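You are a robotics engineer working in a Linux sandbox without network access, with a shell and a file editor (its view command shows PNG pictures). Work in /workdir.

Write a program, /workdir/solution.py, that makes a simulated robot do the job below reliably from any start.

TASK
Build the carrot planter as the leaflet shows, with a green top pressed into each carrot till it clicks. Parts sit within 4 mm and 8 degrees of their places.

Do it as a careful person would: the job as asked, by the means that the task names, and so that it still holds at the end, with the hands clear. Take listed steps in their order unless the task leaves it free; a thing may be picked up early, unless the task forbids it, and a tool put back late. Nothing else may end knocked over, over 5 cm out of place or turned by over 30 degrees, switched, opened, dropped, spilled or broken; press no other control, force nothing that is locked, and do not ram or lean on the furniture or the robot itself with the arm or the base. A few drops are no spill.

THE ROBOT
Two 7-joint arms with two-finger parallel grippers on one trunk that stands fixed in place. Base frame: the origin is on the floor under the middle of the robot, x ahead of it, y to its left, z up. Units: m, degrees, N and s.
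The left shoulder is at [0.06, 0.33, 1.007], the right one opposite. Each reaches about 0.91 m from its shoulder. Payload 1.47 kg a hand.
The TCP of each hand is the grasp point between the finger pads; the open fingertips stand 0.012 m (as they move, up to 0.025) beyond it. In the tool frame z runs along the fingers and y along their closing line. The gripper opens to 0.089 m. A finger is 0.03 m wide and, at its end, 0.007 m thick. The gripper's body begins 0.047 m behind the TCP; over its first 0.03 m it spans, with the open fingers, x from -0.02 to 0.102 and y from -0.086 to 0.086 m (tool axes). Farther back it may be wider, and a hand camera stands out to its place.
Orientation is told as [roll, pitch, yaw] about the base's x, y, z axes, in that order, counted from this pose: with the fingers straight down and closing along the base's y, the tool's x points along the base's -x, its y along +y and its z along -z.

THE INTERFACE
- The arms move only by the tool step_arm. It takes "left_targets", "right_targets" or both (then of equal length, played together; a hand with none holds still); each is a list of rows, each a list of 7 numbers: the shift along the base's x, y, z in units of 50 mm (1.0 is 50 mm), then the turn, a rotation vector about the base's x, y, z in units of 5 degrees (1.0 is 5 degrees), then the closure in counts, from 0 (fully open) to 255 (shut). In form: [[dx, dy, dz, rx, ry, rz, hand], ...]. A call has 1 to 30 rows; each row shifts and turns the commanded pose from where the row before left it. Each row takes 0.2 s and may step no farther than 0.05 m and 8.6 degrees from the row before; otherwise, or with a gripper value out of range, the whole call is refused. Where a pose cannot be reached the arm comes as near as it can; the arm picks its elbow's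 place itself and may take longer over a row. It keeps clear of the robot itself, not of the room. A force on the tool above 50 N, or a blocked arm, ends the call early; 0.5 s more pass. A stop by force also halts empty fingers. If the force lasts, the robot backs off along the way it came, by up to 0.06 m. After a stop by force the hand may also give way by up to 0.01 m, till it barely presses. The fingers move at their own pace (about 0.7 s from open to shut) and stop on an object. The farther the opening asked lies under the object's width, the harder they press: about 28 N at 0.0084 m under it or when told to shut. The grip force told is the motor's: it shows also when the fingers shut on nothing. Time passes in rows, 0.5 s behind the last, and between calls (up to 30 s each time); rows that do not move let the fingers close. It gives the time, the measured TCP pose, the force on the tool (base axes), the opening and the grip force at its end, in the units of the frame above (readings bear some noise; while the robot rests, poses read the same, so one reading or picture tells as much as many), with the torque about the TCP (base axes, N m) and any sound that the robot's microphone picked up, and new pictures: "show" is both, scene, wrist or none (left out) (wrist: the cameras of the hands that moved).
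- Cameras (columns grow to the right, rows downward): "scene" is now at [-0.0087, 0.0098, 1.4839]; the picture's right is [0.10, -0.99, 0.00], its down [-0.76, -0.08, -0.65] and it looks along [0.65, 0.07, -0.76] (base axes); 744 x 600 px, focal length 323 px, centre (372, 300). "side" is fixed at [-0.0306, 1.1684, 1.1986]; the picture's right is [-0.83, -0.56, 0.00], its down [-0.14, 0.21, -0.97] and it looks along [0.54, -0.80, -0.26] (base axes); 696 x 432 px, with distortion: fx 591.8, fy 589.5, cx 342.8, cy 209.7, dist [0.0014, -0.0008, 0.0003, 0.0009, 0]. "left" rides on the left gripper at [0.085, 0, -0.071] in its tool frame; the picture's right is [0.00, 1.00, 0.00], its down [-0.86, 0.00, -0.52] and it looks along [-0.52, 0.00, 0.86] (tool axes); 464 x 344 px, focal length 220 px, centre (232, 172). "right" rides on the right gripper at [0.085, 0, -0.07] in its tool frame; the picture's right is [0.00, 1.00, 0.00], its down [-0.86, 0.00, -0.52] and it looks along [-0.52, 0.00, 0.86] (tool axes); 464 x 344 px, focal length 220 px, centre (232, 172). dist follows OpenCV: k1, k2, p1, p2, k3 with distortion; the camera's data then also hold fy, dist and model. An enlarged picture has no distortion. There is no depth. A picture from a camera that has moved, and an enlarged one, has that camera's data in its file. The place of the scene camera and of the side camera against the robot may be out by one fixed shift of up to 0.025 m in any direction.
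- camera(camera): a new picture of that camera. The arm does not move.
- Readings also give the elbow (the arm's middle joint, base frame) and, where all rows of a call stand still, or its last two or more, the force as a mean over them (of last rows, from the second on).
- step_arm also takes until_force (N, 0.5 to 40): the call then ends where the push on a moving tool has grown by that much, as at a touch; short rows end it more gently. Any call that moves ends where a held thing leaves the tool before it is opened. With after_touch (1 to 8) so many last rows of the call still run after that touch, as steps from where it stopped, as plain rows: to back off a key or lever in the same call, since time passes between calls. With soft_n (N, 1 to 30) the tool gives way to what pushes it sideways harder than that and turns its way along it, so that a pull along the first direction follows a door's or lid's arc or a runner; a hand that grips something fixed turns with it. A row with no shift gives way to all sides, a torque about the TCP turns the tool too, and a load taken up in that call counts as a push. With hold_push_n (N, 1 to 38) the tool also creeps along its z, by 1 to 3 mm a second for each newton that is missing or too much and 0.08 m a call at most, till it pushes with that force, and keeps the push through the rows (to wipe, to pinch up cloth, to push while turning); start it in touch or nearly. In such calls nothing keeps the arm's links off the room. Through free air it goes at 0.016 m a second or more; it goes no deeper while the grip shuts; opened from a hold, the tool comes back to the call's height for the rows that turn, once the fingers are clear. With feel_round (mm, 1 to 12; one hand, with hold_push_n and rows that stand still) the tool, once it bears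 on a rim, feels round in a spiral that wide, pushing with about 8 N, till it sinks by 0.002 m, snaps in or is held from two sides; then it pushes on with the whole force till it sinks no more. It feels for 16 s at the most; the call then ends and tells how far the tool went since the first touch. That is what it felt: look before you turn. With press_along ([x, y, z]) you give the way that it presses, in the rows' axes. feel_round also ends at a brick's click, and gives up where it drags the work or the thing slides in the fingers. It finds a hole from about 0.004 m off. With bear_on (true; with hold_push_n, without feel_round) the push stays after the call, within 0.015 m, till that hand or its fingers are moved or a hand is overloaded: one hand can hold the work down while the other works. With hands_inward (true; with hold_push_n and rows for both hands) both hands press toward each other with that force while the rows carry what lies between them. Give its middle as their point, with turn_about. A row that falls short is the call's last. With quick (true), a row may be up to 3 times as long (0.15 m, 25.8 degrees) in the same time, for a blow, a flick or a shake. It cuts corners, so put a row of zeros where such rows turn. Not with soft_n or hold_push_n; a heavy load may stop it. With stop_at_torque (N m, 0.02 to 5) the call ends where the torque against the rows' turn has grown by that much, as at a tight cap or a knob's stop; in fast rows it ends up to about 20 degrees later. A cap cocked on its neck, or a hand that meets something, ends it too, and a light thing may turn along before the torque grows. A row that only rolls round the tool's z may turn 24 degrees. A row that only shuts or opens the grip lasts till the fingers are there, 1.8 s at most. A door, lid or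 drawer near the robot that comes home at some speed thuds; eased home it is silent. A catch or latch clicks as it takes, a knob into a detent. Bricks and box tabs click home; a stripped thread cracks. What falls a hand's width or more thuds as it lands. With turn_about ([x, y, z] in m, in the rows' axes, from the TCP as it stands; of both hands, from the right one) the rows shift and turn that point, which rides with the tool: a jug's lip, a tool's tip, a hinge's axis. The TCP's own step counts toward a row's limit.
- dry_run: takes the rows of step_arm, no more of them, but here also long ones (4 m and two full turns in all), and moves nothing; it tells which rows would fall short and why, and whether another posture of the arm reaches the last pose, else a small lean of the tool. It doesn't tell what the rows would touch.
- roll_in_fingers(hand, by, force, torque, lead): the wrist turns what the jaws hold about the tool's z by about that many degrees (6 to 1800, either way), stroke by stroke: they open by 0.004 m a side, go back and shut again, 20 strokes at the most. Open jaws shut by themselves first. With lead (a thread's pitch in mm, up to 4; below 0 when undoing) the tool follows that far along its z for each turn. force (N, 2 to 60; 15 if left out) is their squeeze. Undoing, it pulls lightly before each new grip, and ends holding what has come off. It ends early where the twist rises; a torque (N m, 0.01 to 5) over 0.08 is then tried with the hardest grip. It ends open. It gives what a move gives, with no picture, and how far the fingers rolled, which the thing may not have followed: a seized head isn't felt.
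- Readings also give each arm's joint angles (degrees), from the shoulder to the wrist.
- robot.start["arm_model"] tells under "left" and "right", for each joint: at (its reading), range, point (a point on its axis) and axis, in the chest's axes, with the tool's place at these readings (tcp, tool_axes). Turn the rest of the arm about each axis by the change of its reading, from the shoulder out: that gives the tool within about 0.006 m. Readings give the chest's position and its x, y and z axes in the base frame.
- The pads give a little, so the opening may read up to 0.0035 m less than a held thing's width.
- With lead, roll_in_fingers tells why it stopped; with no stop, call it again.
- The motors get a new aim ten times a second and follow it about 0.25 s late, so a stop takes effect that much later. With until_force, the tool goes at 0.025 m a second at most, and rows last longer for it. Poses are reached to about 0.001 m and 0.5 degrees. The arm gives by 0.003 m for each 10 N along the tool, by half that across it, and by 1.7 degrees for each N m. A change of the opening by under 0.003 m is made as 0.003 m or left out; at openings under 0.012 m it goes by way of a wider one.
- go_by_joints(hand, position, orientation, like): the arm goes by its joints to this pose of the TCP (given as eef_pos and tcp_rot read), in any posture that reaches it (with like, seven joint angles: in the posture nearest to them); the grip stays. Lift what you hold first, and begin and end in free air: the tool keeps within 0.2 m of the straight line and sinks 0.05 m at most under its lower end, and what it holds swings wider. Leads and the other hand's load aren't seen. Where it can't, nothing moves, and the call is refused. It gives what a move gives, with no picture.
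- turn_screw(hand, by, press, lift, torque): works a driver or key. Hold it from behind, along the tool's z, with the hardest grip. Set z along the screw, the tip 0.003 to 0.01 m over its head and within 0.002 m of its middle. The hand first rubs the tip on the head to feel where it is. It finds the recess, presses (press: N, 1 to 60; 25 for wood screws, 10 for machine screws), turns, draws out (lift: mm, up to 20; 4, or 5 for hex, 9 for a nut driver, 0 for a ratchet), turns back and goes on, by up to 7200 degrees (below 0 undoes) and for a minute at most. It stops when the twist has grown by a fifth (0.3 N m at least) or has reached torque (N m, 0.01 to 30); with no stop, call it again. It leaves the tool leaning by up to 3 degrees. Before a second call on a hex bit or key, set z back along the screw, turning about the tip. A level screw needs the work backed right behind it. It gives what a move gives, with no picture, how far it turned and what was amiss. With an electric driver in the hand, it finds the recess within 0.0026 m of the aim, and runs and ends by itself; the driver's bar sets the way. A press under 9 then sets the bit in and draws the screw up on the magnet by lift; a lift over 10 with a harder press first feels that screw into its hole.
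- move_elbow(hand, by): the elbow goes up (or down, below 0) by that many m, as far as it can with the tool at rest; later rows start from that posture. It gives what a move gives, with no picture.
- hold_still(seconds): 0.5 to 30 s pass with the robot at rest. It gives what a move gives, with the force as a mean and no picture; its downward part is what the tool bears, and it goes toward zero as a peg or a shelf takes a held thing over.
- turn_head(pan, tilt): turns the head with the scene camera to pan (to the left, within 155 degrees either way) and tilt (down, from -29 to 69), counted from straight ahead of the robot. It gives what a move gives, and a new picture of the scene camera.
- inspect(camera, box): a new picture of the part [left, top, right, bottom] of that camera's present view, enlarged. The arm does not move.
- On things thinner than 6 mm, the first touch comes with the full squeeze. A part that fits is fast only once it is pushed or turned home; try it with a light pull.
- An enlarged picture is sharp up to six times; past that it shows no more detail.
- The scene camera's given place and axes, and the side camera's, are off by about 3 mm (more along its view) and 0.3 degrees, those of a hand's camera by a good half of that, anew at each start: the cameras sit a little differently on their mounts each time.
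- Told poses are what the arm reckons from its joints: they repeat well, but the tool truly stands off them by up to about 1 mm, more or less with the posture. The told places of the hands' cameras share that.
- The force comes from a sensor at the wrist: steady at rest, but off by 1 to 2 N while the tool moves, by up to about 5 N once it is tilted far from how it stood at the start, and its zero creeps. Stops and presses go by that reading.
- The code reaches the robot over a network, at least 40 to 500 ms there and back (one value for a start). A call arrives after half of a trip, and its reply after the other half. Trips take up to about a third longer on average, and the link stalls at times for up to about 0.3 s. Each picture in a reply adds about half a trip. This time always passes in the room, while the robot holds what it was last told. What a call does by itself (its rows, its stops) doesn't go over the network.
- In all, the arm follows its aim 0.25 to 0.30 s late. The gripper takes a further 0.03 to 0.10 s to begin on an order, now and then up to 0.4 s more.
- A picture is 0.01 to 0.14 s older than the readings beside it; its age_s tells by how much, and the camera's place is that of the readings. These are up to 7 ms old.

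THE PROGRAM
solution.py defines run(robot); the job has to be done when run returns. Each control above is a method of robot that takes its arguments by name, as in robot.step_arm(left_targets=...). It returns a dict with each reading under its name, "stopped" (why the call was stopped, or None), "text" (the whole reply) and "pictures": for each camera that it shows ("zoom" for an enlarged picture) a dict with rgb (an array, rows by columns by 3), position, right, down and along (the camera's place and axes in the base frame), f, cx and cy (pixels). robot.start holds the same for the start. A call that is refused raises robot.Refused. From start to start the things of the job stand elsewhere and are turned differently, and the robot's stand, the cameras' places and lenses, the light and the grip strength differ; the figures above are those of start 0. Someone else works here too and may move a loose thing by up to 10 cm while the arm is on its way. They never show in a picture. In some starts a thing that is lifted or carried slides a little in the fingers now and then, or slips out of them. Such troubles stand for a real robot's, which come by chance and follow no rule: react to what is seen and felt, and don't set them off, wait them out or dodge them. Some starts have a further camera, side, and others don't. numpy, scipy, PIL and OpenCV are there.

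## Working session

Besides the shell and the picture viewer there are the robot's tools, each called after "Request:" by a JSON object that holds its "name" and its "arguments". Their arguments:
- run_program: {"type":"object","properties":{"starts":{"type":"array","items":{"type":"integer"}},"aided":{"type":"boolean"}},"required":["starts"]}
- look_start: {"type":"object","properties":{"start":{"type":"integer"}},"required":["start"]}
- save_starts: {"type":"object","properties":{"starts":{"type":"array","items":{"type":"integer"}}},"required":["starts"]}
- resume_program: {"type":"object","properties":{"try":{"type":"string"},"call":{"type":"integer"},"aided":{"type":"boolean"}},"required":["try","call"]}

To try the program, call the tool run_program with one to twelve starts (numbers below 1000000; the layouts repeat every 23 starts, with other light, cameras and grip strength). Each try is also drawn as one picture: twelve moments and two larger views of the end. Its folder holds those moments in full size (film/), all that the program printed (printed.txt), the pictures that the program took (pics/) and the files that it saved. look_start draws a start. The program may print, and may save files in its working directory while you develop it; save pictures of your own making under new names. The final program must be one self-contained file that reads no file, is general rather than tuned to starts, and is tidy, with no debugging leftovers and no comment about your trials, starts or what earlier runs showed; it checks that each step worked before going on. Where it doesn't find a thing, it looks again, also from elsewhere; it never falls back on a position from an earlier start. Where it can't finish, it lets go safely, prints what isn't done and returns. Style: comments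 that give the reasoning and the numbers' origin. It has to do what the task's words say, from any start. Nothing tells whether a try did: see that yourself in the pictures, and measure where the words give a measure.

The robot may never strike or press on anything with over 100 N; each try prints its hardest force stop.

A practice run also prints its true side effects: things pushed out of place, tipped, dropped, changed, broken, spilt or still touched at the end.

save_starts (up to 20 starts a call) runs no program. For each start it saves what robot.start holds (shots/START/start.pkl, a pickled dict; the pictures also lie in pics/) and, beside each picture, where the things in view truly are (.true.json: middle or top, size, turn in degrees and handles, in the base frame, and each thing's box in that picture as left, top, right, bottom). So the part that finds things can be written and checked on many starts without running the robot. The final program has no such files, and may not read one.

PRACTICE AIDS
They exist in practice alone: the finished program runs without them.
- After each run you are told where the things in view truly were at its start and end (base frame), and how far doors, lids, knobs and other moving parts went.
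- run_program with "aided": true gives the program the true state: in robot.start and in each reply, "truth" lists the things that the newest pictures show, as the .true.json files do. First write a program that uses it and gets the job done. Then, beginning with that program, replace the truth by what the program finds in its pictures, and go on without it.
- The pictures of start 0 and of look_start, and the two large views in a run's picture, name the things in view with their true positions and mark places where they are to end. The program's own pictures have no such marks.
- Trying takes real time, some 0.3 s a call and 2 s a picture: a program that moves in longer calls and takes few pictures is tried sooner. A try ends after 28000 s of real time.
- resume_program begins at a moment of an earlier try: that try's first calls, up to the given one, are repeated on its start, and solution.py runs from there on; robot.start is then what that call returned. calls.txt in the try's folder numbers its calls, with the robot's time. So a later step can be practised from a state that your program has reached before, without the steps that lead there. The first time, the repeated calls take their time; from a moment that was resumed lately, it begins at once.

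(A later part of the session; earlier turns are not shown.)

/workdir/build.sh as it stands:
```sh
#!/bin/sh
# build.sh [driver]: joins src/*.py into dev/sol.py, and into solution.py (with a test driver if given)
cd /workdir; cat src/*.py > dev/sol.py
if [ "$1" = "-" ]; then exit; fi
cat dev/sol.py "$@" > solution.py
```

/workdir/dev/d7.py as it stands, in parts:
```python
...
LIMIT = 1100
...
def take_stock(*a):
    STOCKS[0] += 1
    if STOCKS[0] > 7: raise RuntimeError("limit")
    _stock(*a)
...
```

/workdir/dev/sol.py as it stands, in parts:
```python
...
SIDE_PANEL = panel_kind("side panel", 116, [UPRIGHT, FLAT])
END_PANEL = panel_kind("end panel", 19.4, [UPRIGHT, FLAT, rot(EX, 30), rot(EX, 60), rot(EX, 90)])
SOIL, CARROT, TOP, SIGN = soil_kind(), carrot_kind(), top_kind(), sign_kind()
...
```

```bash
cd /workdir && grep -vE '^ +File|^    |^Trace' runs/054_*/out.txt | cut -c1-170
```

```text
148 side panel [-57.  -8.  19.] l w6 d13.0 o0 tilt 132>0 az-90 slide 0 cost 2.9 267.3
  [158] seen 2v 93/105 side panel [-37.6  -8.7  38.1] tilt 133.1 share 0.89 moved [-0.8  0.1  0.6] [ 0.2 -1.3  0.2] err [-1.99  1.02 -0.03] 50
  [161] short by [0.4 0.2 0.6] [-0.  -0.4 -0.3] [0. 0. 0.]
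  [162] gripped 6.0 6 [ 0.1 -0.5 -0.5]
  [163] lifted 6.0
  [172] in hand 3v 1 side panel [-26.1  20.3 110.8] tilt 0.2 share 0.91 moved [-0.   0.4  1. ] [-0.1 -0.2  0. ] err [-0.77  0.53 -0.89] 0
  [176] in hand 3v 1 side panel [-25.8  19.3  85.1] tilt 0.4 share 0.84 moved [ 0.2 -0.2  0.1] [ 0.1 -0.2 -0. ] err [-0.63  0.58 -0.53] 0
  [179] ENTER True [0. 0.] -4.29 0.0
  [181] down -0.09 0.0 [0.5 0.  2.3]
  [186] seen 3v 53/78 side panel [-25.2  19.9  16.1] tilt 0.9 share 0.93 moved [ 0.8 -0.1  0.1] [-0.1 -0.9  0.1] err [-0.31  1.38 -0.56] 0
RuntimeError: all in

calls 186 real in calls 37 cpu 4
```

```bash
cd /workdir; cat > /tmp/r.py <<'E'
WHICH = [SIDE_PANEL, END_PANEL, SOIL, CARROT, CARROT, TOP, TOP, SIGN]; UNTIL = None; LIMIT = 2200
E
sed -i 's/if STOCKS\[0\] > 7/if STOCKS[0] > 19/' dev/d7.py; ./build.sh dev/drv_common.py dev/d7.py /tmp/r.py
```

```text
(no output)
```

Request:
{"name": "run_program", "arguments": {"starts": [12,13,14,15,17,18,19,20,21,22], "aided": true}}

```text
start 12: the program ran to its end; ended at 2334 s after 1215 calls; force stops 0; side effects: none; picture: runs/055_start12/film.png
truly, at the start (base frame, m): long side panel middle [0.502, -0.098, 0.775], turned -94.0 degrees; short end panel middle [0.481, 0.154, 0.775], turned -94.0 degrees; long side panel middle [0.456, -0.095, 0.775], turned -94.0 degrees; short end panel middle [0.486, 0.234, 0.775], turned -94.0 degrees; soil board middle [0.392, -0.091, 0.764], turned -94.0 degrees; wooden carrot middle [0.433, 0.277, 0.763], turned -113.0 degrees; wooden carrot middle [0.528, 0.3, 0.76], turned 18.0 degrees; wooden carrot middle [0.545, 0.097, 0.76], turned -70.0 degrees; wooden carrot middle [0.385, 0.1, 0.76], turned -100.0 degrees; wooden carrot middle [0.622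, 0.367, 0.752], turned 125.0 degrees; garden sign middle [0.619, -0.397, 0.811], turned -94.0 degrees; carrot top middle [0.421, -0.419, 0.754], turned 160.0 degrees; carrot top middle [0.674, -0.436, 0.746], turned 24.0 degrees; carrot top middle [0.588, -0.461, 0.754], turned -7.0 degrees; carrot top middle [0.579, -0.402, 0.754], turned 155.0 degrees; carrot top middle [0.462, -0.431, 0.78], turned -94.0 degrees
truly, at the end (base frame, m): long side panel middle [0.621, -0.086, 0.791], turned -94.0 degrees; short end panel middle [0.603, 0.038, 0.791], turned -4.0 degrees; long side panel middle [0.569, -0.082, 0.791], turned -94.0 degrees; short end panel middle [0.587, -0.207, 0.791], turned 176.0 degrees; soil board middle [0.595, -0.083, 0.822], turned 86.0 degrees; wooden carrot middle [0.598, -0.042, 0.806], turned 108.0 degrees; wooden carrot middle [0.596, -0.084, 0.806], turned 75.0 degrees; wooden carrot middle [0.589, -0.168, 0.806], turned -127.0 degrees; wooden carrot middle [0.592, -0.125, 0.806], turned -167.0 degrees; wooden carrot middle [0.601, 0.0, 0.806], turned 166.0 degrees; garden sign middle [0.584, -0.251, 0.827], turned -94.0 degrees; carrot top middle [0.596, -0.084, 0.876], turned 86.0 degrees; carrot top middle [0.592, -0.125, 0.876], turned -93.0 degrees; carrot top middle [0.598, -0.042, 0.876], turned 87.0 degrees; carrot top middle [0.589, -0.168, 0.876], turned 87.0 degrees; carrot top middle [0.601, 0.0, 0.876], turned -94.0 degrees

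start 13: the program ran to its end; ended at 1769 s after 985 calls; force stops 0; side effects: cp carrot2 on the floor; picture: runs/055_start13/film.png
truly, at the start (base frame, m): long side panel middle [0.595, 0.005, 0.775], turned -84.0 degrees; short end panel middle [0.532, 0.25, 0.775], turned -84.0 degrees; long side panel middle [0.549, 0.001, 0.775], turned -84.0 degrees; short end panel middle [0.524, 0.33, 0.775], turned -84.0 degrees; soil board middle [0.485, -0.006, 0.764], turned -84.0 degrees; wooden carrot middle [0.427, 0.322, 0.76], turned -32.0 degrees; wooden carrot middle [0.585, 0.388, 0.76], turned -167.0 degrees; wooden carrot middle [0.455, 0.208, 0.76], turned -33.0 degrees; wooden carrot middle [0.716, 0.434, 0.759], turned -148.0 degrees; wooden carrot middle [0.744, 0.245, 0.76], turned 5.0 degrees; garden sign middle [0.76, -0.27, 0.811], turned -84.0 degrees; carrot top middle [0.723, -0.352, 0.754], turned -40.0 degrees; carrot top middle [0.558, -0.24, 0.754], turned 32.0 degrees; carrot top middle [0.568, -0.304, 0.754], turned -15.0 degrees; carrot top middle [0.604, -0.27, 0.78], turned -84.0 degrees; carrot top middle [0.703, -0.253, 0.754], turned -173.0 degrees
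truly, at the end (base frame, m): long side panel middle [0.71, 0.037, 0.791], turned -84.0 degrees; short end panel middle [0.697, -0.088, 0.791], turned -174.0 degrees; long side panel middle [0.658, 0.031, 0.791], turned 96.0 degrees; short end panel middle [0.673, 0.157, 0.791], turned 6.0 degrees; soil board middle [0.684, 0.034, 0.822], turned -84.0 degrees; wooden carrot middle [0.692, -0.049, 0.806], turned 167.0 degrees; wooden carrot middle [0.684, 0.034, 0.806], turned 76.0 degrees; wooden carrot middle [0.325, -0.084, 0.012], turned -66.0 degrees; wooden carrot middle [0.689, -0.008, 0.806], turned 72.0 degrees; wooden carrot middle [0.68, 0.076, 0.806], turned 59.0 degrees; garden sign middle [0.76, -0.27, 0.811], turned -84.0 degrees; carrot top middle [0.723, -0.352, 0.754], turned -40.0 degrees; carrot top middle [0.558, -0.24, 0.754], turned 32.0 degrees; carrot top middle [0.568, -0.304, 0.754], turned -15.0 degrees; carrot top middle [0.604, -0.27, 0.78], turned -84.0 degrees; carrot top middle [0.703, -0.253, 0.754], turned -173.0 degrees

start 14: the program ran to its end; ended at 2838 s after 1499 calls; force stops 0; side effects: none; picture: runs/055_start14/film.png
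truly, at the start (base frame, m): long side panel middle [0.557, -0.007, 0.775], turned -96.0 degrees; short end panel middle [0.543, 0.246, 0.775], turned -96.0 degrees; long side panel middle [0.511, -0.002, 0.775], turned -96.0 degrees; short end panel middle [0.551, 0.326, 0.775], turned -96.0 degrees; soil board middle [0.447, 0.004, 0.764], turned -96.0 degrees; wooden carrot middle [0.692, 0.188, 0.76], turned 75.0 degrees; wooden carrot middle [0.686, 0.157, 0.776], turned -96.0 degrees; wooden carrot middle [0.598, 0.261, 0.76], turned 2.0 degrees; wooden carrot middle [0.475, 0.303, 0.76], turned -15.0 degrees; wooden carrot middle [0.746, 0.448, 0.752], turned -130.0 degrees; garden sign middle [0.665, -0.308, 0.811], turned -96.0 degrees; carrot top middle [0.607, -0.332, 0.754], turned 165.0 degrees; carrot top middle [0.612, -0.25, 0.754], turned 24.0 degrees; carrot top middle [0.727, -0.33, 0.746], turned -168.0 degrees; carrot top middle [0.472, -0.333, 0.754], turned -178.0 degrees; carrot top middle [0.507, -0.338, 0.78], turned -96.0 degrees
truly, at the end (base frame, m): long side panel middle [0.625, 0.007, 0.791], turned 84.0 degrees; short end panel middle [0.662, 0.127, 0.791], turned -6.0 degrees; long side panel middle [0.677, 0.003, 0.791], turned -96.0 degrees; short end panel middle [0.638, -0.118, 0.791], turned -6.0 degrees; soil board middle [0.651, 0.005, 0.822], turned 84.0 degrees; wooden carrot middle [0.643, -0.078, 0.806], turned -5.0 degrees; wooden carrot middle [0.647, -0.037, 0.806], turned 140.0 degrees; wooden carrot middle [0.655, 0.046, 0.806], turned 3.0 degrees; wooden carrot middle [0.65, 0.005, 0.806], turned -166.0 degrees; wooden carrot middle [0.659, 0.088, 0.806], turned -173.0 degrees; garden sign middle [0.635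, -0.161, 0.827], turned -96.0 degrees; carrot top middle [0.655, 0.046, 0.876], turned 84.0 degrees; carrot top middle [0.651, 0.005, 0.876], turned 85.0 degrees; carrot top middle [0.643, -0.078, 0.876], turned -96.0 degrees; carrot top middle [0.647, -0.037, 0.876], turned 85.0 degrees; carrot top middle [0.659, 0.088, 0.876], turned 84.0 degrees

start 15: the program ran to its end; ended at 2265 s after 801 calls; force stops 0; side effects: none; picture: runs/055_start15/film.png
truly, at the start (base frame, m): long side panel middle [0.527, 0.053, 0.775], turned -94.0 degrees; short end panel middle [0.505, 0.305, 0.775], turned -94.0 degrees; long side panel middle [0.481, 0.056, 0.775], turned -94.0 degrees; short end panel middle [0.51, 0.384, 0.775], turned -94.0 degrees; soil board middle [0.418, 0.06, 0.764], turned -94.0 degrees; wooden carrot middle [0.726, 0.202, 0.752], turned 172.0 degrees; wooden carrot middle [0.514, 0.241, 0.76], turned 56.0 degrees; wooden carrot middle [0.775, 0.39, 0.752], turned -161.0 degrees; wooden carrot middle [0.57, 0.396, 0.76], turned 165.0 degrees; wooden carrot middle [0.396, 0.274, 0.76], turned 99.0 degrees; garden sign middle [0.646, -0.245, 0.811], turned -94.0 degrees; carrot top middle [0.697, -0.246, 0.748], turned -4.0 degrees; carrot top middle [0.595, -0.33, 0.754], turned -157.0 degrees; carrot top middle [0.453, -0.205, 0.754], turned 162.0 degrees; carrot top middle [0.594, -0.278, 0.754], turned 31.0 degrees; carrot top middle [0.601, -0.227, 0.754], turned -24.0 degrees
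truly, at the end (base frame, m): long side panel middle [0.663, 0.063, 0.791], turned -95.0 degrees; short end panel middle [0.505, 0.305, 0.775], turned -94.0 degrees; long side panel middle [0.563, 0.124, 0.757], turned -94.0 degrees; short end panel middle [0.51, 0.384, 0.775], turned -94.0 degrees; soil board middle [0.418, 0.06, 0.764], turned -94.0 degrees; wooden carrot middle [0.726, 0.202, 0.752], turned 172.0 degrees; wooden carrot middle [0.529, 0.514, 0.752], turned 145.0 degrees; wooden carrot middle [0.775, 0.39, 0.752], turned -161.0 degrees; wooden carrot middle [0.57, 0.396, 0.76], turned 165.0 degrees; wooden carrot middle [0.396, 0.274, 0.76], turned 99.0 degrees; garden sign middle [0.646, -0.245, 0.811], turned -94.0 degrees; carrot top middle [0.697, -0.246, 0.748], turned -4.0 degrees; carrot top middle [0.595, -0.33, 0.754], turned -157.0 degrees; carrot top middle [0.453, -0.205, 0.754], turned 162.0 degrees; carrot top middle [0.594, -0.278, 0.754], turned 31.0 degrees; carrot top middle [0.601, -0.227, 0.754], turned -24.0 degrees

start 17: the program ran to its end; ended at 3022 s after 1544 calls; force stops 0; side effects: none; picture: runs/055_start17/film.png
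truly, at the start (base frame, m): long side panel middle [0.598, -0.003, 0.775], turned -93.0 degrees; short end panel middle [0.575, 0.249, 0.775], turned -93.0 degrees; long side panel middle [0.552, 0.0, 0.775], turned -93.0 degrees; short end panel middle [0.58, 0.329, 0.775], turned -93.0 degrees; soil board middle [0.488, 0.004, 0.764], turned -93.0 degrees; wooden carrot middle [0.627, 0.378, 0.76], turned 173.0 degrees; wooden carrot middle [0.491, 0.221, 0.76], turned 115.0 degrees; wooden carrot middle [0.727, 0.393, 0.76], turned 90.0 degrees; wooden carrot middle [0.846, 0.33, 0.752], turned 173.0 degrees; wooden carrot middle [0.494, 0.277, 0.76], turned 144.0 degrees; garden sign middle [0.718, -0.301, 0.811], turned -93.0 degrees; carrot top middle [0.668, -0.272, 0.754], turned 33.0 degrees; carrot top middle [0.517, -0.284, 0.754], turned 168.0 degrees; carrot top middle [0.656, -0.379, 0.754], turned 8.0 degrees; carrot top middle [0.782, -0.291, 0.749], turned -75.0 degrees; carrot top middle [0.701, -0.38, 0.754], turned 84.0 degrees
truly, at the end (base frame, m): long side panel middle [0.665, 0.013, 0.791], turned 87.0 degrees; short end panel middle [0.699, 0.135, 0.791], turned -4.0 degrees; long side panel middle [0.717, 0.01, 0.791], turned -93.0 degrees; short end panel middle [0.684, -0.112, 0.791], turned -3.0 degrees; soil board middle [0.692, 0.011, 0.822], turned -93.0 degrees; wooden carrot middle [0.689, -0.031, 0.806], turned 14.0 degrees; wooden carrot middle [0.694, 0.054, 0.806], turned 95.0 degrees; wooden carrot middle [0.696, 0.095, 0.806], turned 39.0 degrees; wooden carrot middle [0.687, -0.072, 0.806], turned 53.0 degrees; wooden carrot middle [0.691, 0.012, 0.806], turned 111.0 degrees; garden sign middle [0.53, -0.179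, 0.753], turned 108.0 degrees; carrot top middle [0.425, 0.01, 0.748], turned -120.0 degrees; carrot top middle [0.689, -0.031, 0.876], turned 86.0 degrees; carrot top middle [0.691, 0.012, 0.876], turned 86.0 degrees; carrot top middle [0.696, 0.095, 0.876], turned 87.0 degrees; carrot top middle [0.694, 0.053, 0.876], turned 87.0 degrees

start 18: the program ran to its end; ended at 2160 s after 1046 calls; force stops 0; side effects: none; picture: runs/055_start18/film.png
truly, at the start (base frame, m): long side panel middle [0.543, -0.036, 0.775], turned -97.0 degrees; short end panel middle [0.534, 0.217, 0.775], turned -97.0 degrees; long side panel middle [0.497, -0.03, 0.775], turned -97.0 degrees; short end panel middle [0.544, 0.296, 0.775], turned -97.0 degrees; soil board middle [0.434, -0.023, 0.764], turned -97.0 degrees; wooden carrot middle [0.826, 0.253, 0.752], turned 151.0 degrees; wooden carrot middle [0.584, 0.311, 0.76], turned 168.0 degrees; wooden carrot middle [0.498, 0.157, 0.76], turned 29.0 degrees; wooden carrot middle [0.411, 0.199, 0.759], turned -130.0 degrees; wooden carrot middle [0.573, 0.18, 0.76], turned 9.0 degrees; garden sign middle [0.645, -0.34, 0.811], turned -97.0 degrees; carrot top middle [0.595, -0.36, 0.754], turned -35.0 degrees; carrot top middle [0.605, -0.289, 0.754], turned -128.0 degrees; carrot top middle [0.593, -0.423, 0.754], turned 15.0 degrees; carrot top middle [0.704, -0.36, 0.748], turned 58.0 degrees; carrot top middle [0.454, -0.328, 0.754], turned -12.0 degrees
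truly, at the end (base frame, m): long side panel middle [0.611, -0.024, 0.791], turned 83.0 degrees; short end panel middle [0.651, 0.096, 0.791], turned -7.0 degrees; long side panel middle [0.663, -0.029, 0.791], turned -97.0 degrees; short end panel middle [0.623, -0.148, 0.791], turned 173.0 degrees; soil board middle [0.637, -0.026, 0.822], turned 83.0 degrees; wooden carrot middle [0.646, 0.057, 0.806], turned -54.0 degrees; wooden carrot middle [0.641, 0.016, 0.806], turned 109.0 degrees; wooden carrot middle [0.632, -0.068, 0.806], turned -120.0 degrees; wooden carrot middle [0.222, 0.072, 0.058], turned 120.0 degrees; wooden carrot middle [0.636, -0.026, 0.806], turned 30.0 degrees; garden sign middle [0.499, -0.554, 0.745], turned -27.0 degrees; carrot top middle [0.595, -0.36, 0.754], turned -35.0 degrees; carrot top middle [0.605, -0.289, 0.754], turned -128.0 degrees; carrot top middle [0.593, -0.423, 0.754], turned 15.0 degrees; carrot top middle [0.704, -0.36, 0.748], turned 58.0 degrees; carrot top middle [0.454, -0.328, 0.754], turned -12.0 degrees

start 19: the program ran to its end; ended at 2174 s after 1263 calls; force stops 0; side effects: none; picture: runs/055_start19/film.png
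truly, at the start (base frame, m): long side panel middle [0.498, 0.136, 0.775], turned -85.0 degrees; short end panel middle [0.437, 0.382, 0.775], turned -85.0 degrees; long side panel middle [0.452, 0.132, 0.775], turned -85.0 degrees; short end panel middle [0.43, 0.461, 0.775], turned -85.0 degrees; soil board middle [0.388, 0.126, 0.764], turned -85.0 degrees; wooden carrot middle [0.607, 0.392, 0.798], turned -85.0 degrees; wooden carrot middle [0.601, 0.452, 0.798], turned -85.0 degrees; wooden carrot middle [0.33, 0.391, 0.76], turned 18.0 degrees; wooden carrot middle [0.706, 0.359, 0.752], turned 131.0 degrees; wooden carrot middle [0.434, 0.303, 0.76], turned 84.0 degrees; garden sign middle [0.661, -0.14, 0.811], turned -85.0 degrees; carrot top middle [0.48, -0.148, 0.778], turned 180.0 degrees; carrot top middle [0.696, -0.177, 0.752], turned -89.0 degrees; carrot top middle [0.468, -0.191, 0.754], turned -25.0 degrees; carrot top middle [0.65, -0.214, 0.754], turned -17.0 degrees; carrot top middle [0.615, -0.145, 0.754], turned -44.0 degrees
truly, at the end (base frame, m): long side panel middle [0.614, 0.167, 0.791], turned -85.0 degrees; short end panel middle [0.599, 0.042, 0.791], turned 5.0 degrees; long side panel middle [0.561, 0.162, 0.791], turned 95.0 degrees; short end panel middle [0.577, 0.287, 0.791], turned -174.0 degrees; soil board middle [0.588, 0.164, 0.822], turned 95.0 degrees; wooden carrot middle [0.58, 0.248, 0.806], turned 113.0 degrees; wooden carrot middle [0.587, 0.165, 0.806], turned 60.0 degrees; wooden carrot middle [0.595, 0.08, 0.806], turned 123.0 degrees; wooden carrot middle [0.583, 0.207, 0.806], turned -13.0 degrees; wooden carrot middle [0.591, 0.123, 0.806], turned -38.0 degrees; garden sign middle [0.606, -0.002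, 0.828], turned 95.0 degrees; carrot top middle [0.58, 0.248, 0.876], turned 95.0 degrees; carrot top middle [0.588, 0.165, 0.876], turned 95.0 degrees; carrot top middle [0.591, 0.123, 0.876], turned 95.0 degrees; carrot top middle [0.595, 0.08, 0.876], turned 95.0 degrees; carrot top middle [0.583, 0.206, 0.876], turned 95.0 degrees

start 20: the program ran to its end; ended at 3571 s after 1023 calls; force stops 0; side effects: none; picture: runs/055_start20/film.png
truly, at the start (base frame, m): long side panel middle [0.469, -0.064, 0.775], turned -94.0 degrees; short end panel middle [0.449, 0.188, 0.775], turned -94.0 degrees; long side panel middle [0.423, -0.06, 0.775], turned -94.0 degrees; short end panel middle [0.454, 0.268, 0.775], turned -94.0 degrees; soil board middle [0.359, -0.056, 0.764], turned -94.0 degrees; wooden carrot middle [0.495, 0.145, 0.76], turned -154.0 degrees; wooden carrot middle [0.707, 0.253, 0.752], turned -13.0 degrees; wooden carrot middle [0.42, 0.373, 0.755], turned 129.0 degrees; wooden carrot middle [0.615, 0.377, 0.752], turned 64.0 degrees; wooden carrot middle [0.434, 0.32, 0.76], turned 85.0 degrees; garden sign middle [0.585, -0.363, 0.811], turned -94.0 degrees; carrot top middle [0.537, -0.363, 0.754], turned 128.0 degrees; carrot top middle [0.393, -0.39, 0.754], turned -9.0 degrees; carrot top middle [0.654, -0.393, 0.746], turned -173.0 degrees; carrot top middle [0.616, -0.441, 0.752], turned 85.0 degrees; carrot top middle [0.427, -0.397, 0.78], turned -94.0 degrees
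truly, at the end (base frame, m): long side panel middle [0.458, -0.063, 0.777], turned -94.0 degrees; short end panel middle [0.449, 0.188, 0.775], turned -94.0 degrees; long side panel middle [0.427, -0.059, 0.775], turned -94.0 degrees; short end panel middle [0.454, 0.268, 0.775], turned -94.0 degrees; soil board middle [0.583, 0.47, 0.744], turned 155.0 degrees; wooden carrot middle [0.494, 0.145, 0.76], turned -155.0 degrees; wooden carrot middle [0.707, 0.253, 0.752], turned -13.0 degrees; wooden carrot middle [0.42, 0.373, 0.755], turned 129.0 degrees; wooden carrot middle [0.615, 0.377, 0.752], turned 64.0 degrees; wooden carrot middle [0.434, 0.32, 0.76], turned 85.0 degrees; garden sign middle [0.585, -0.363, 0.811], turned -94.0 degrees; carrot top middle [0.537, -0.363, 0.754], turned 128.0 degrees; carrot top middle [0.393, -0.39, 0.754], turned -9.0 degrees; carrot top middle [0.654, -0.393, 0.746], turned -173.0 degrees; carrot top middle [0.616, -0.441, 0.752], turned 85.0 degrees; carrot top middle [0.427, -0.397, 0.78], turned -94.0 degrees

start 21: the program ran to its end; ended at 1687 s after 1076 calls; force stops 0; side effects: none; picture: runs/055_start21/film.png
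truly, at the start (base frame, m): long side panel middle [0.536, -0.036, 0.775], turned -88.0 degrees; short end panel middle [0.488, 0.212, 0.775], turned -88.0 degrees; long side panel middle [0.49, -0.038, 0.775], turned -88.0 degrees; short end panel middle [0.485, 0.292, 0.775], turned -88.0 degrees; soil board middle [0.426, -0.04, 0.764], turned -88.0 degrees; wooden carrot middle [0.514, 0.132, 0.76], turned -97.0 degrees; wooden carrot middle [0.472, 0.345, 0.76], turned -104.0 degrees; wooden carrot middle [0.528, 0.46, 0.752], turned -42.0 degrees; wooden carrot middle [0.388, 0.175, 0.76], turned 155.0 degrees; wooden carrot middle [0.423, 0.274, 0.76], turned -173.0 degrees; garden sign middle [0.685, -0.32, 0.811], turned -88.0 degrees; carrot top middle [0.64, -0.314, 0.754], turned -54.0 degrees; carrot top middle [0.755, -0.27, 0.746], turned 16.0 degrees; carrot top middle [0.72, -0.34, 0.754], turned 167.0 degrees; carrot top middle [0.637, -0.386, 0.754], turned -4.0 degrees; carrot top middle [0.483, -0.293, 0.754], turned 156.0 degrees
truly, at the end (base frame, m): long side panel middle [0.653, -0.012, 0.791], turned -88.0 degrees; short end panel middle [0.622, 0.11, 0.791], turned 2.0 degrees; long side panel middle [0.601, -0.014, 0.791], turned -88.0 degrees; short end panel middle [0.632, -0.135, 0.791], turned -178.0 degrees; soil board middle [0.628, -0.013, 0.822], turned 92.0 degrees; wooden carrot middle [0.627, -0.013, 0.806], turned 161.0 degrees; wooden carrot middle [0.631, -0.096, 0.806], turned 87.0 degrees; wooden carrot middle [0.626, 0.029, 0.806], turned 84.0 degrees; wooden carrot middle [0.63, -0.055, 0.806], turned 118.0 degrees; wooden carrot middle [0.624, 0.071, 0.806], turned 13.0 degrees; garden sign middle [0.634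, -0.18, 0.827], turned -88.0 degrees; carrot top middle [0.624, 0.071, 0.876], turned 93.0 degrees; carrot top middle [0.627, -0.013, 0.876], turned 92.0 degrees; carrot top middle [0.631, -0.096, 0.876], turned 92.0 degrees; carrot top middle [0.626, 0.029, 0.876], turned 92.0 degrees; carrot top middle [0.63, -0.055, 0.876], turned 92.0 degrees

start 22: the program ran to its end; ended at 1451 s after 673 calls; force stops 0; side effects: none; picture: runs/055_start22/film.png
truly, at the start (base frame, m): long side panel middle [0.627, -0.07, 0.775], turned -93.0 degrees; short end panel middle [0.604, 0.182, 0.775], turned -93.0 degrees; long side panel middle [0.582, -0.067, 0.775], turned -93.0 degrees; short end panel middle [0.609, 0.262, 0.775], turned -93.0 degrees; soil board middle [0.518, -0.064, 0.764], turned -93.0 degrees; wooden carrot middle [0.51, 0.186, 0.76], turned 41.0 degrees; wooden carrot middle [0.586, 0.125, 0.76], turned -83.0 degrees; wooden carrot middle [0.534, 0.292, 0.76], turned 91.0 degrees; wooden carrot middle [0.668, 0.142, 0.76], turned -121.0 degrees; wooden carrot middle [0.633, 0.318, 0.76], turned -91.0 degrees; garden sign middle [0.748, -0.367, 0.811], turned -93.0 degrees; carrot top middle [0.706, -0.445, 0.754], turned -97.0 degrees; carrot top middle [0.547, -0.37, 0.754], turned 144.0 degrees; carrot top middle [0.808, -0.396, 0.748], turned 103.0 degrees; carrot top middle [0.816, -0.338, 0.749], turned -88.0 degrees; carrot top middle [0.7, -0.381, 0.754], turned -179.0 degrees
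truly, at the end (base frame, m): long side panel middle [0.712, -0.064, 0.789], turned -89.0 degrees; short end panel middle [0.604, 0.182, 0.775], turned -93.0 degrees; long side panel middle [0.746, -0.057, 0.791], turned 87.0 degrees; short end panel middle [0.609, 0.262, 0.775], turned -93.0 degrees; soil board middle [0.518, -0.064, 0.764], turned -93.0 degrees; wooden carrot middle [0.51, 0.186, 0.76], turned 41.0 degrees; wooden carrot middle [0.586, 0.125, 0.76], turned -83.0 degrees; wooden carrot middle [0.534, 0.292, 0.76], turned 91.0 degrees; wooden carrot middle [0.668, 0.142, 0.76], turned -121.0 degrees; wooden carrot middle [0.633, 0.318, 0.76], turned -91.0 degrees; garden sign middle [0.748, -0.367, 0.811], turned -93.0 degrees; carrot top middle [0.706, -0.445, 0.754], turned -97.0 degrees; carrot top middle [0.547, -0.37, 0.754], turned 144.0 degrees; carrot top middle [0.808, -0.396, 0.748], turned 103.0 degrees; carrot top middle [0.816, -0.338, 0.749], turned -88.0 degrees; carrot top middle [0.7, -0.381, 0.754], turned -179.0 degrees
```

```bash
cd /workdir; for d in runs/055_*; do echo "== $d"; grep -E '^(Setback|Not done|The pl|Runtime|STOP|[A-Za-z]*Error)' $d/out.txt | grep -v "let go" | uniq -c | cut -c1-130; echo "shoves $(grep -c SHOVE $d/out.txt)"; done
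```

```text
== runs/055_start12
      1 Setback: the carrot has left the fingers
      1 Setback: the top has left the fingers
      1 Setback: no sign is seen that can be taken
      1 The planter is built.
shoves 0
== runs/055_start13
      1 Setback: the side panel isn't seen in its place
      1 Setback: no side panel is seen that can be taken
      1 Setback: the end panel is not where it was
     11 Setback: no carrot is seen that can be taken
      1 RuntimeError: limit
shoves 1
== runs/055_start14
      1 Setback: the side panel is not where it was
      1 Setback: the end panel isn't seen in its place
      1 Setback: the end panel is not where it was
      2 Setback: no end panel is seen that can be taken
      1 Setback: the jaws haven't closed well on the carrot
      1 Setback: the jaws haven't closed well on the top
      1 Setback: the left arm finds no free way
      1 The planter is built.
shoves 2
== runs/055_start15
      1 Setback: the carrot is not where it was
     17 Setback: no side panel is seen that can be taken
      1 RuntimeError: limit
shoves 20
== runs/055_start17
      1 Setback: the side panel isn't seen where it was left
      1 Setback: the side panel is not where it was
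      2 Setback: the side panel isn't seen where it was left
      1 Setback: the side panel is not where it was
      1 Setback: the left hand met something
      1 Setback: the side panel isn't seen where it was left
      1 Setback: the jaws haven't closed well on the side panel
      3 Setback: the side panel is not where it was
      1 Setback: the end panel sits too awry in the fingers
      1 RuntimeError: limit
shoves 11
== runs/055_start18
      1 Setback: the end panel has left the fingers
      1 Setback: the end panel isn't seen in its place
      4 Setback: no end panel is seen that can be taken
      1 Setback: the end panel is not where it was
      1 Setback: the jaws haven't closed well on the end panel
      1 Setback: the end panel is not where it was
      1 Setback: no end panel is seen that can be taken
      1 Setback: the carrot has left the fingers
      3 Setback: no carrot is seen that can be taken
      1 RuntimeError: limit
shoves 0
== runs/055_start19
      1 STOP 115 step_arm stopped in row 1 (left hand): the held thing left the tool; the commanded pose is now the measured one
      1 Setback: the jaws haven't closed well on the side panel
      1 Setback: no carrot is seen that can be taken
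      1 Setback: the top has left the fingers
      1 The planter is built.
shoves 3
== runs/055_start20
      1 Setback: the side panel isn't seen where it was left
      1 Setback: the side panel is not where it was
      1 Setback: no side panel is seen that can be taken
      3 Setback: the side panel isn't seen where it was left
      1 Setback: the fingers met something on their way to the side panel
     11 Setback: no side panel is seen that can be taken
      1 RuntimeError: limit
shoves 41
== runs/055_start21
      1 Setback: the top is not where it was
      1 The planter is built.
shoves 0
== runs/055_start22
      1 Setback: the side panel is not where it was
      2 Setback: no side panel is seen that can be taken
      1 Setback: go_by_joints was refused: it found no way there; nothing moved
      3 Setback: the side panel is not where it was
      1 Setback: no side panel is seen that can be taken
      1 Setback: the side panel is not where it was
      3 Setback: no side panel is seen that can be taken
      1 Setback: the side panel is not where it was
      1 Setback: no side panel is seen that can be taken
      2 Setback: the side panel is not where it was
      2 Setback: no side panel is seen that can be taken
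      1 RuntimeError: limit
shoves 0
```

```bash
cd /workdir && ls && wc -l src/* && ls runs | tail -30
```

```text
build.sh
dev
final.sh
pics
runs
shots
show.sh
solution.py
src
start0
   160 src/10_geometry.py
   141 src/20_arm.py
   233 src/30_models.py
   443 src/40_vision.py
   343 src/50_rig.py
   123 src/55_find.py
   443 src/60_plan.py
   369 src/70_job.py
  2255 total
049_start134
049_start135
050_start10
050_start3
051_start10
051_start16
051_start3
051_start7
052_start0
052_start1
052_start11
052_start2
052_start3
052_start4
052_start5
052_start6
052_start8
052_start9
053_start0
054_start0
055_start12
055_start13
055_start14
055_start15
055_start17
055_start18
055_start19
055_start20
055_start21
055_start22
```

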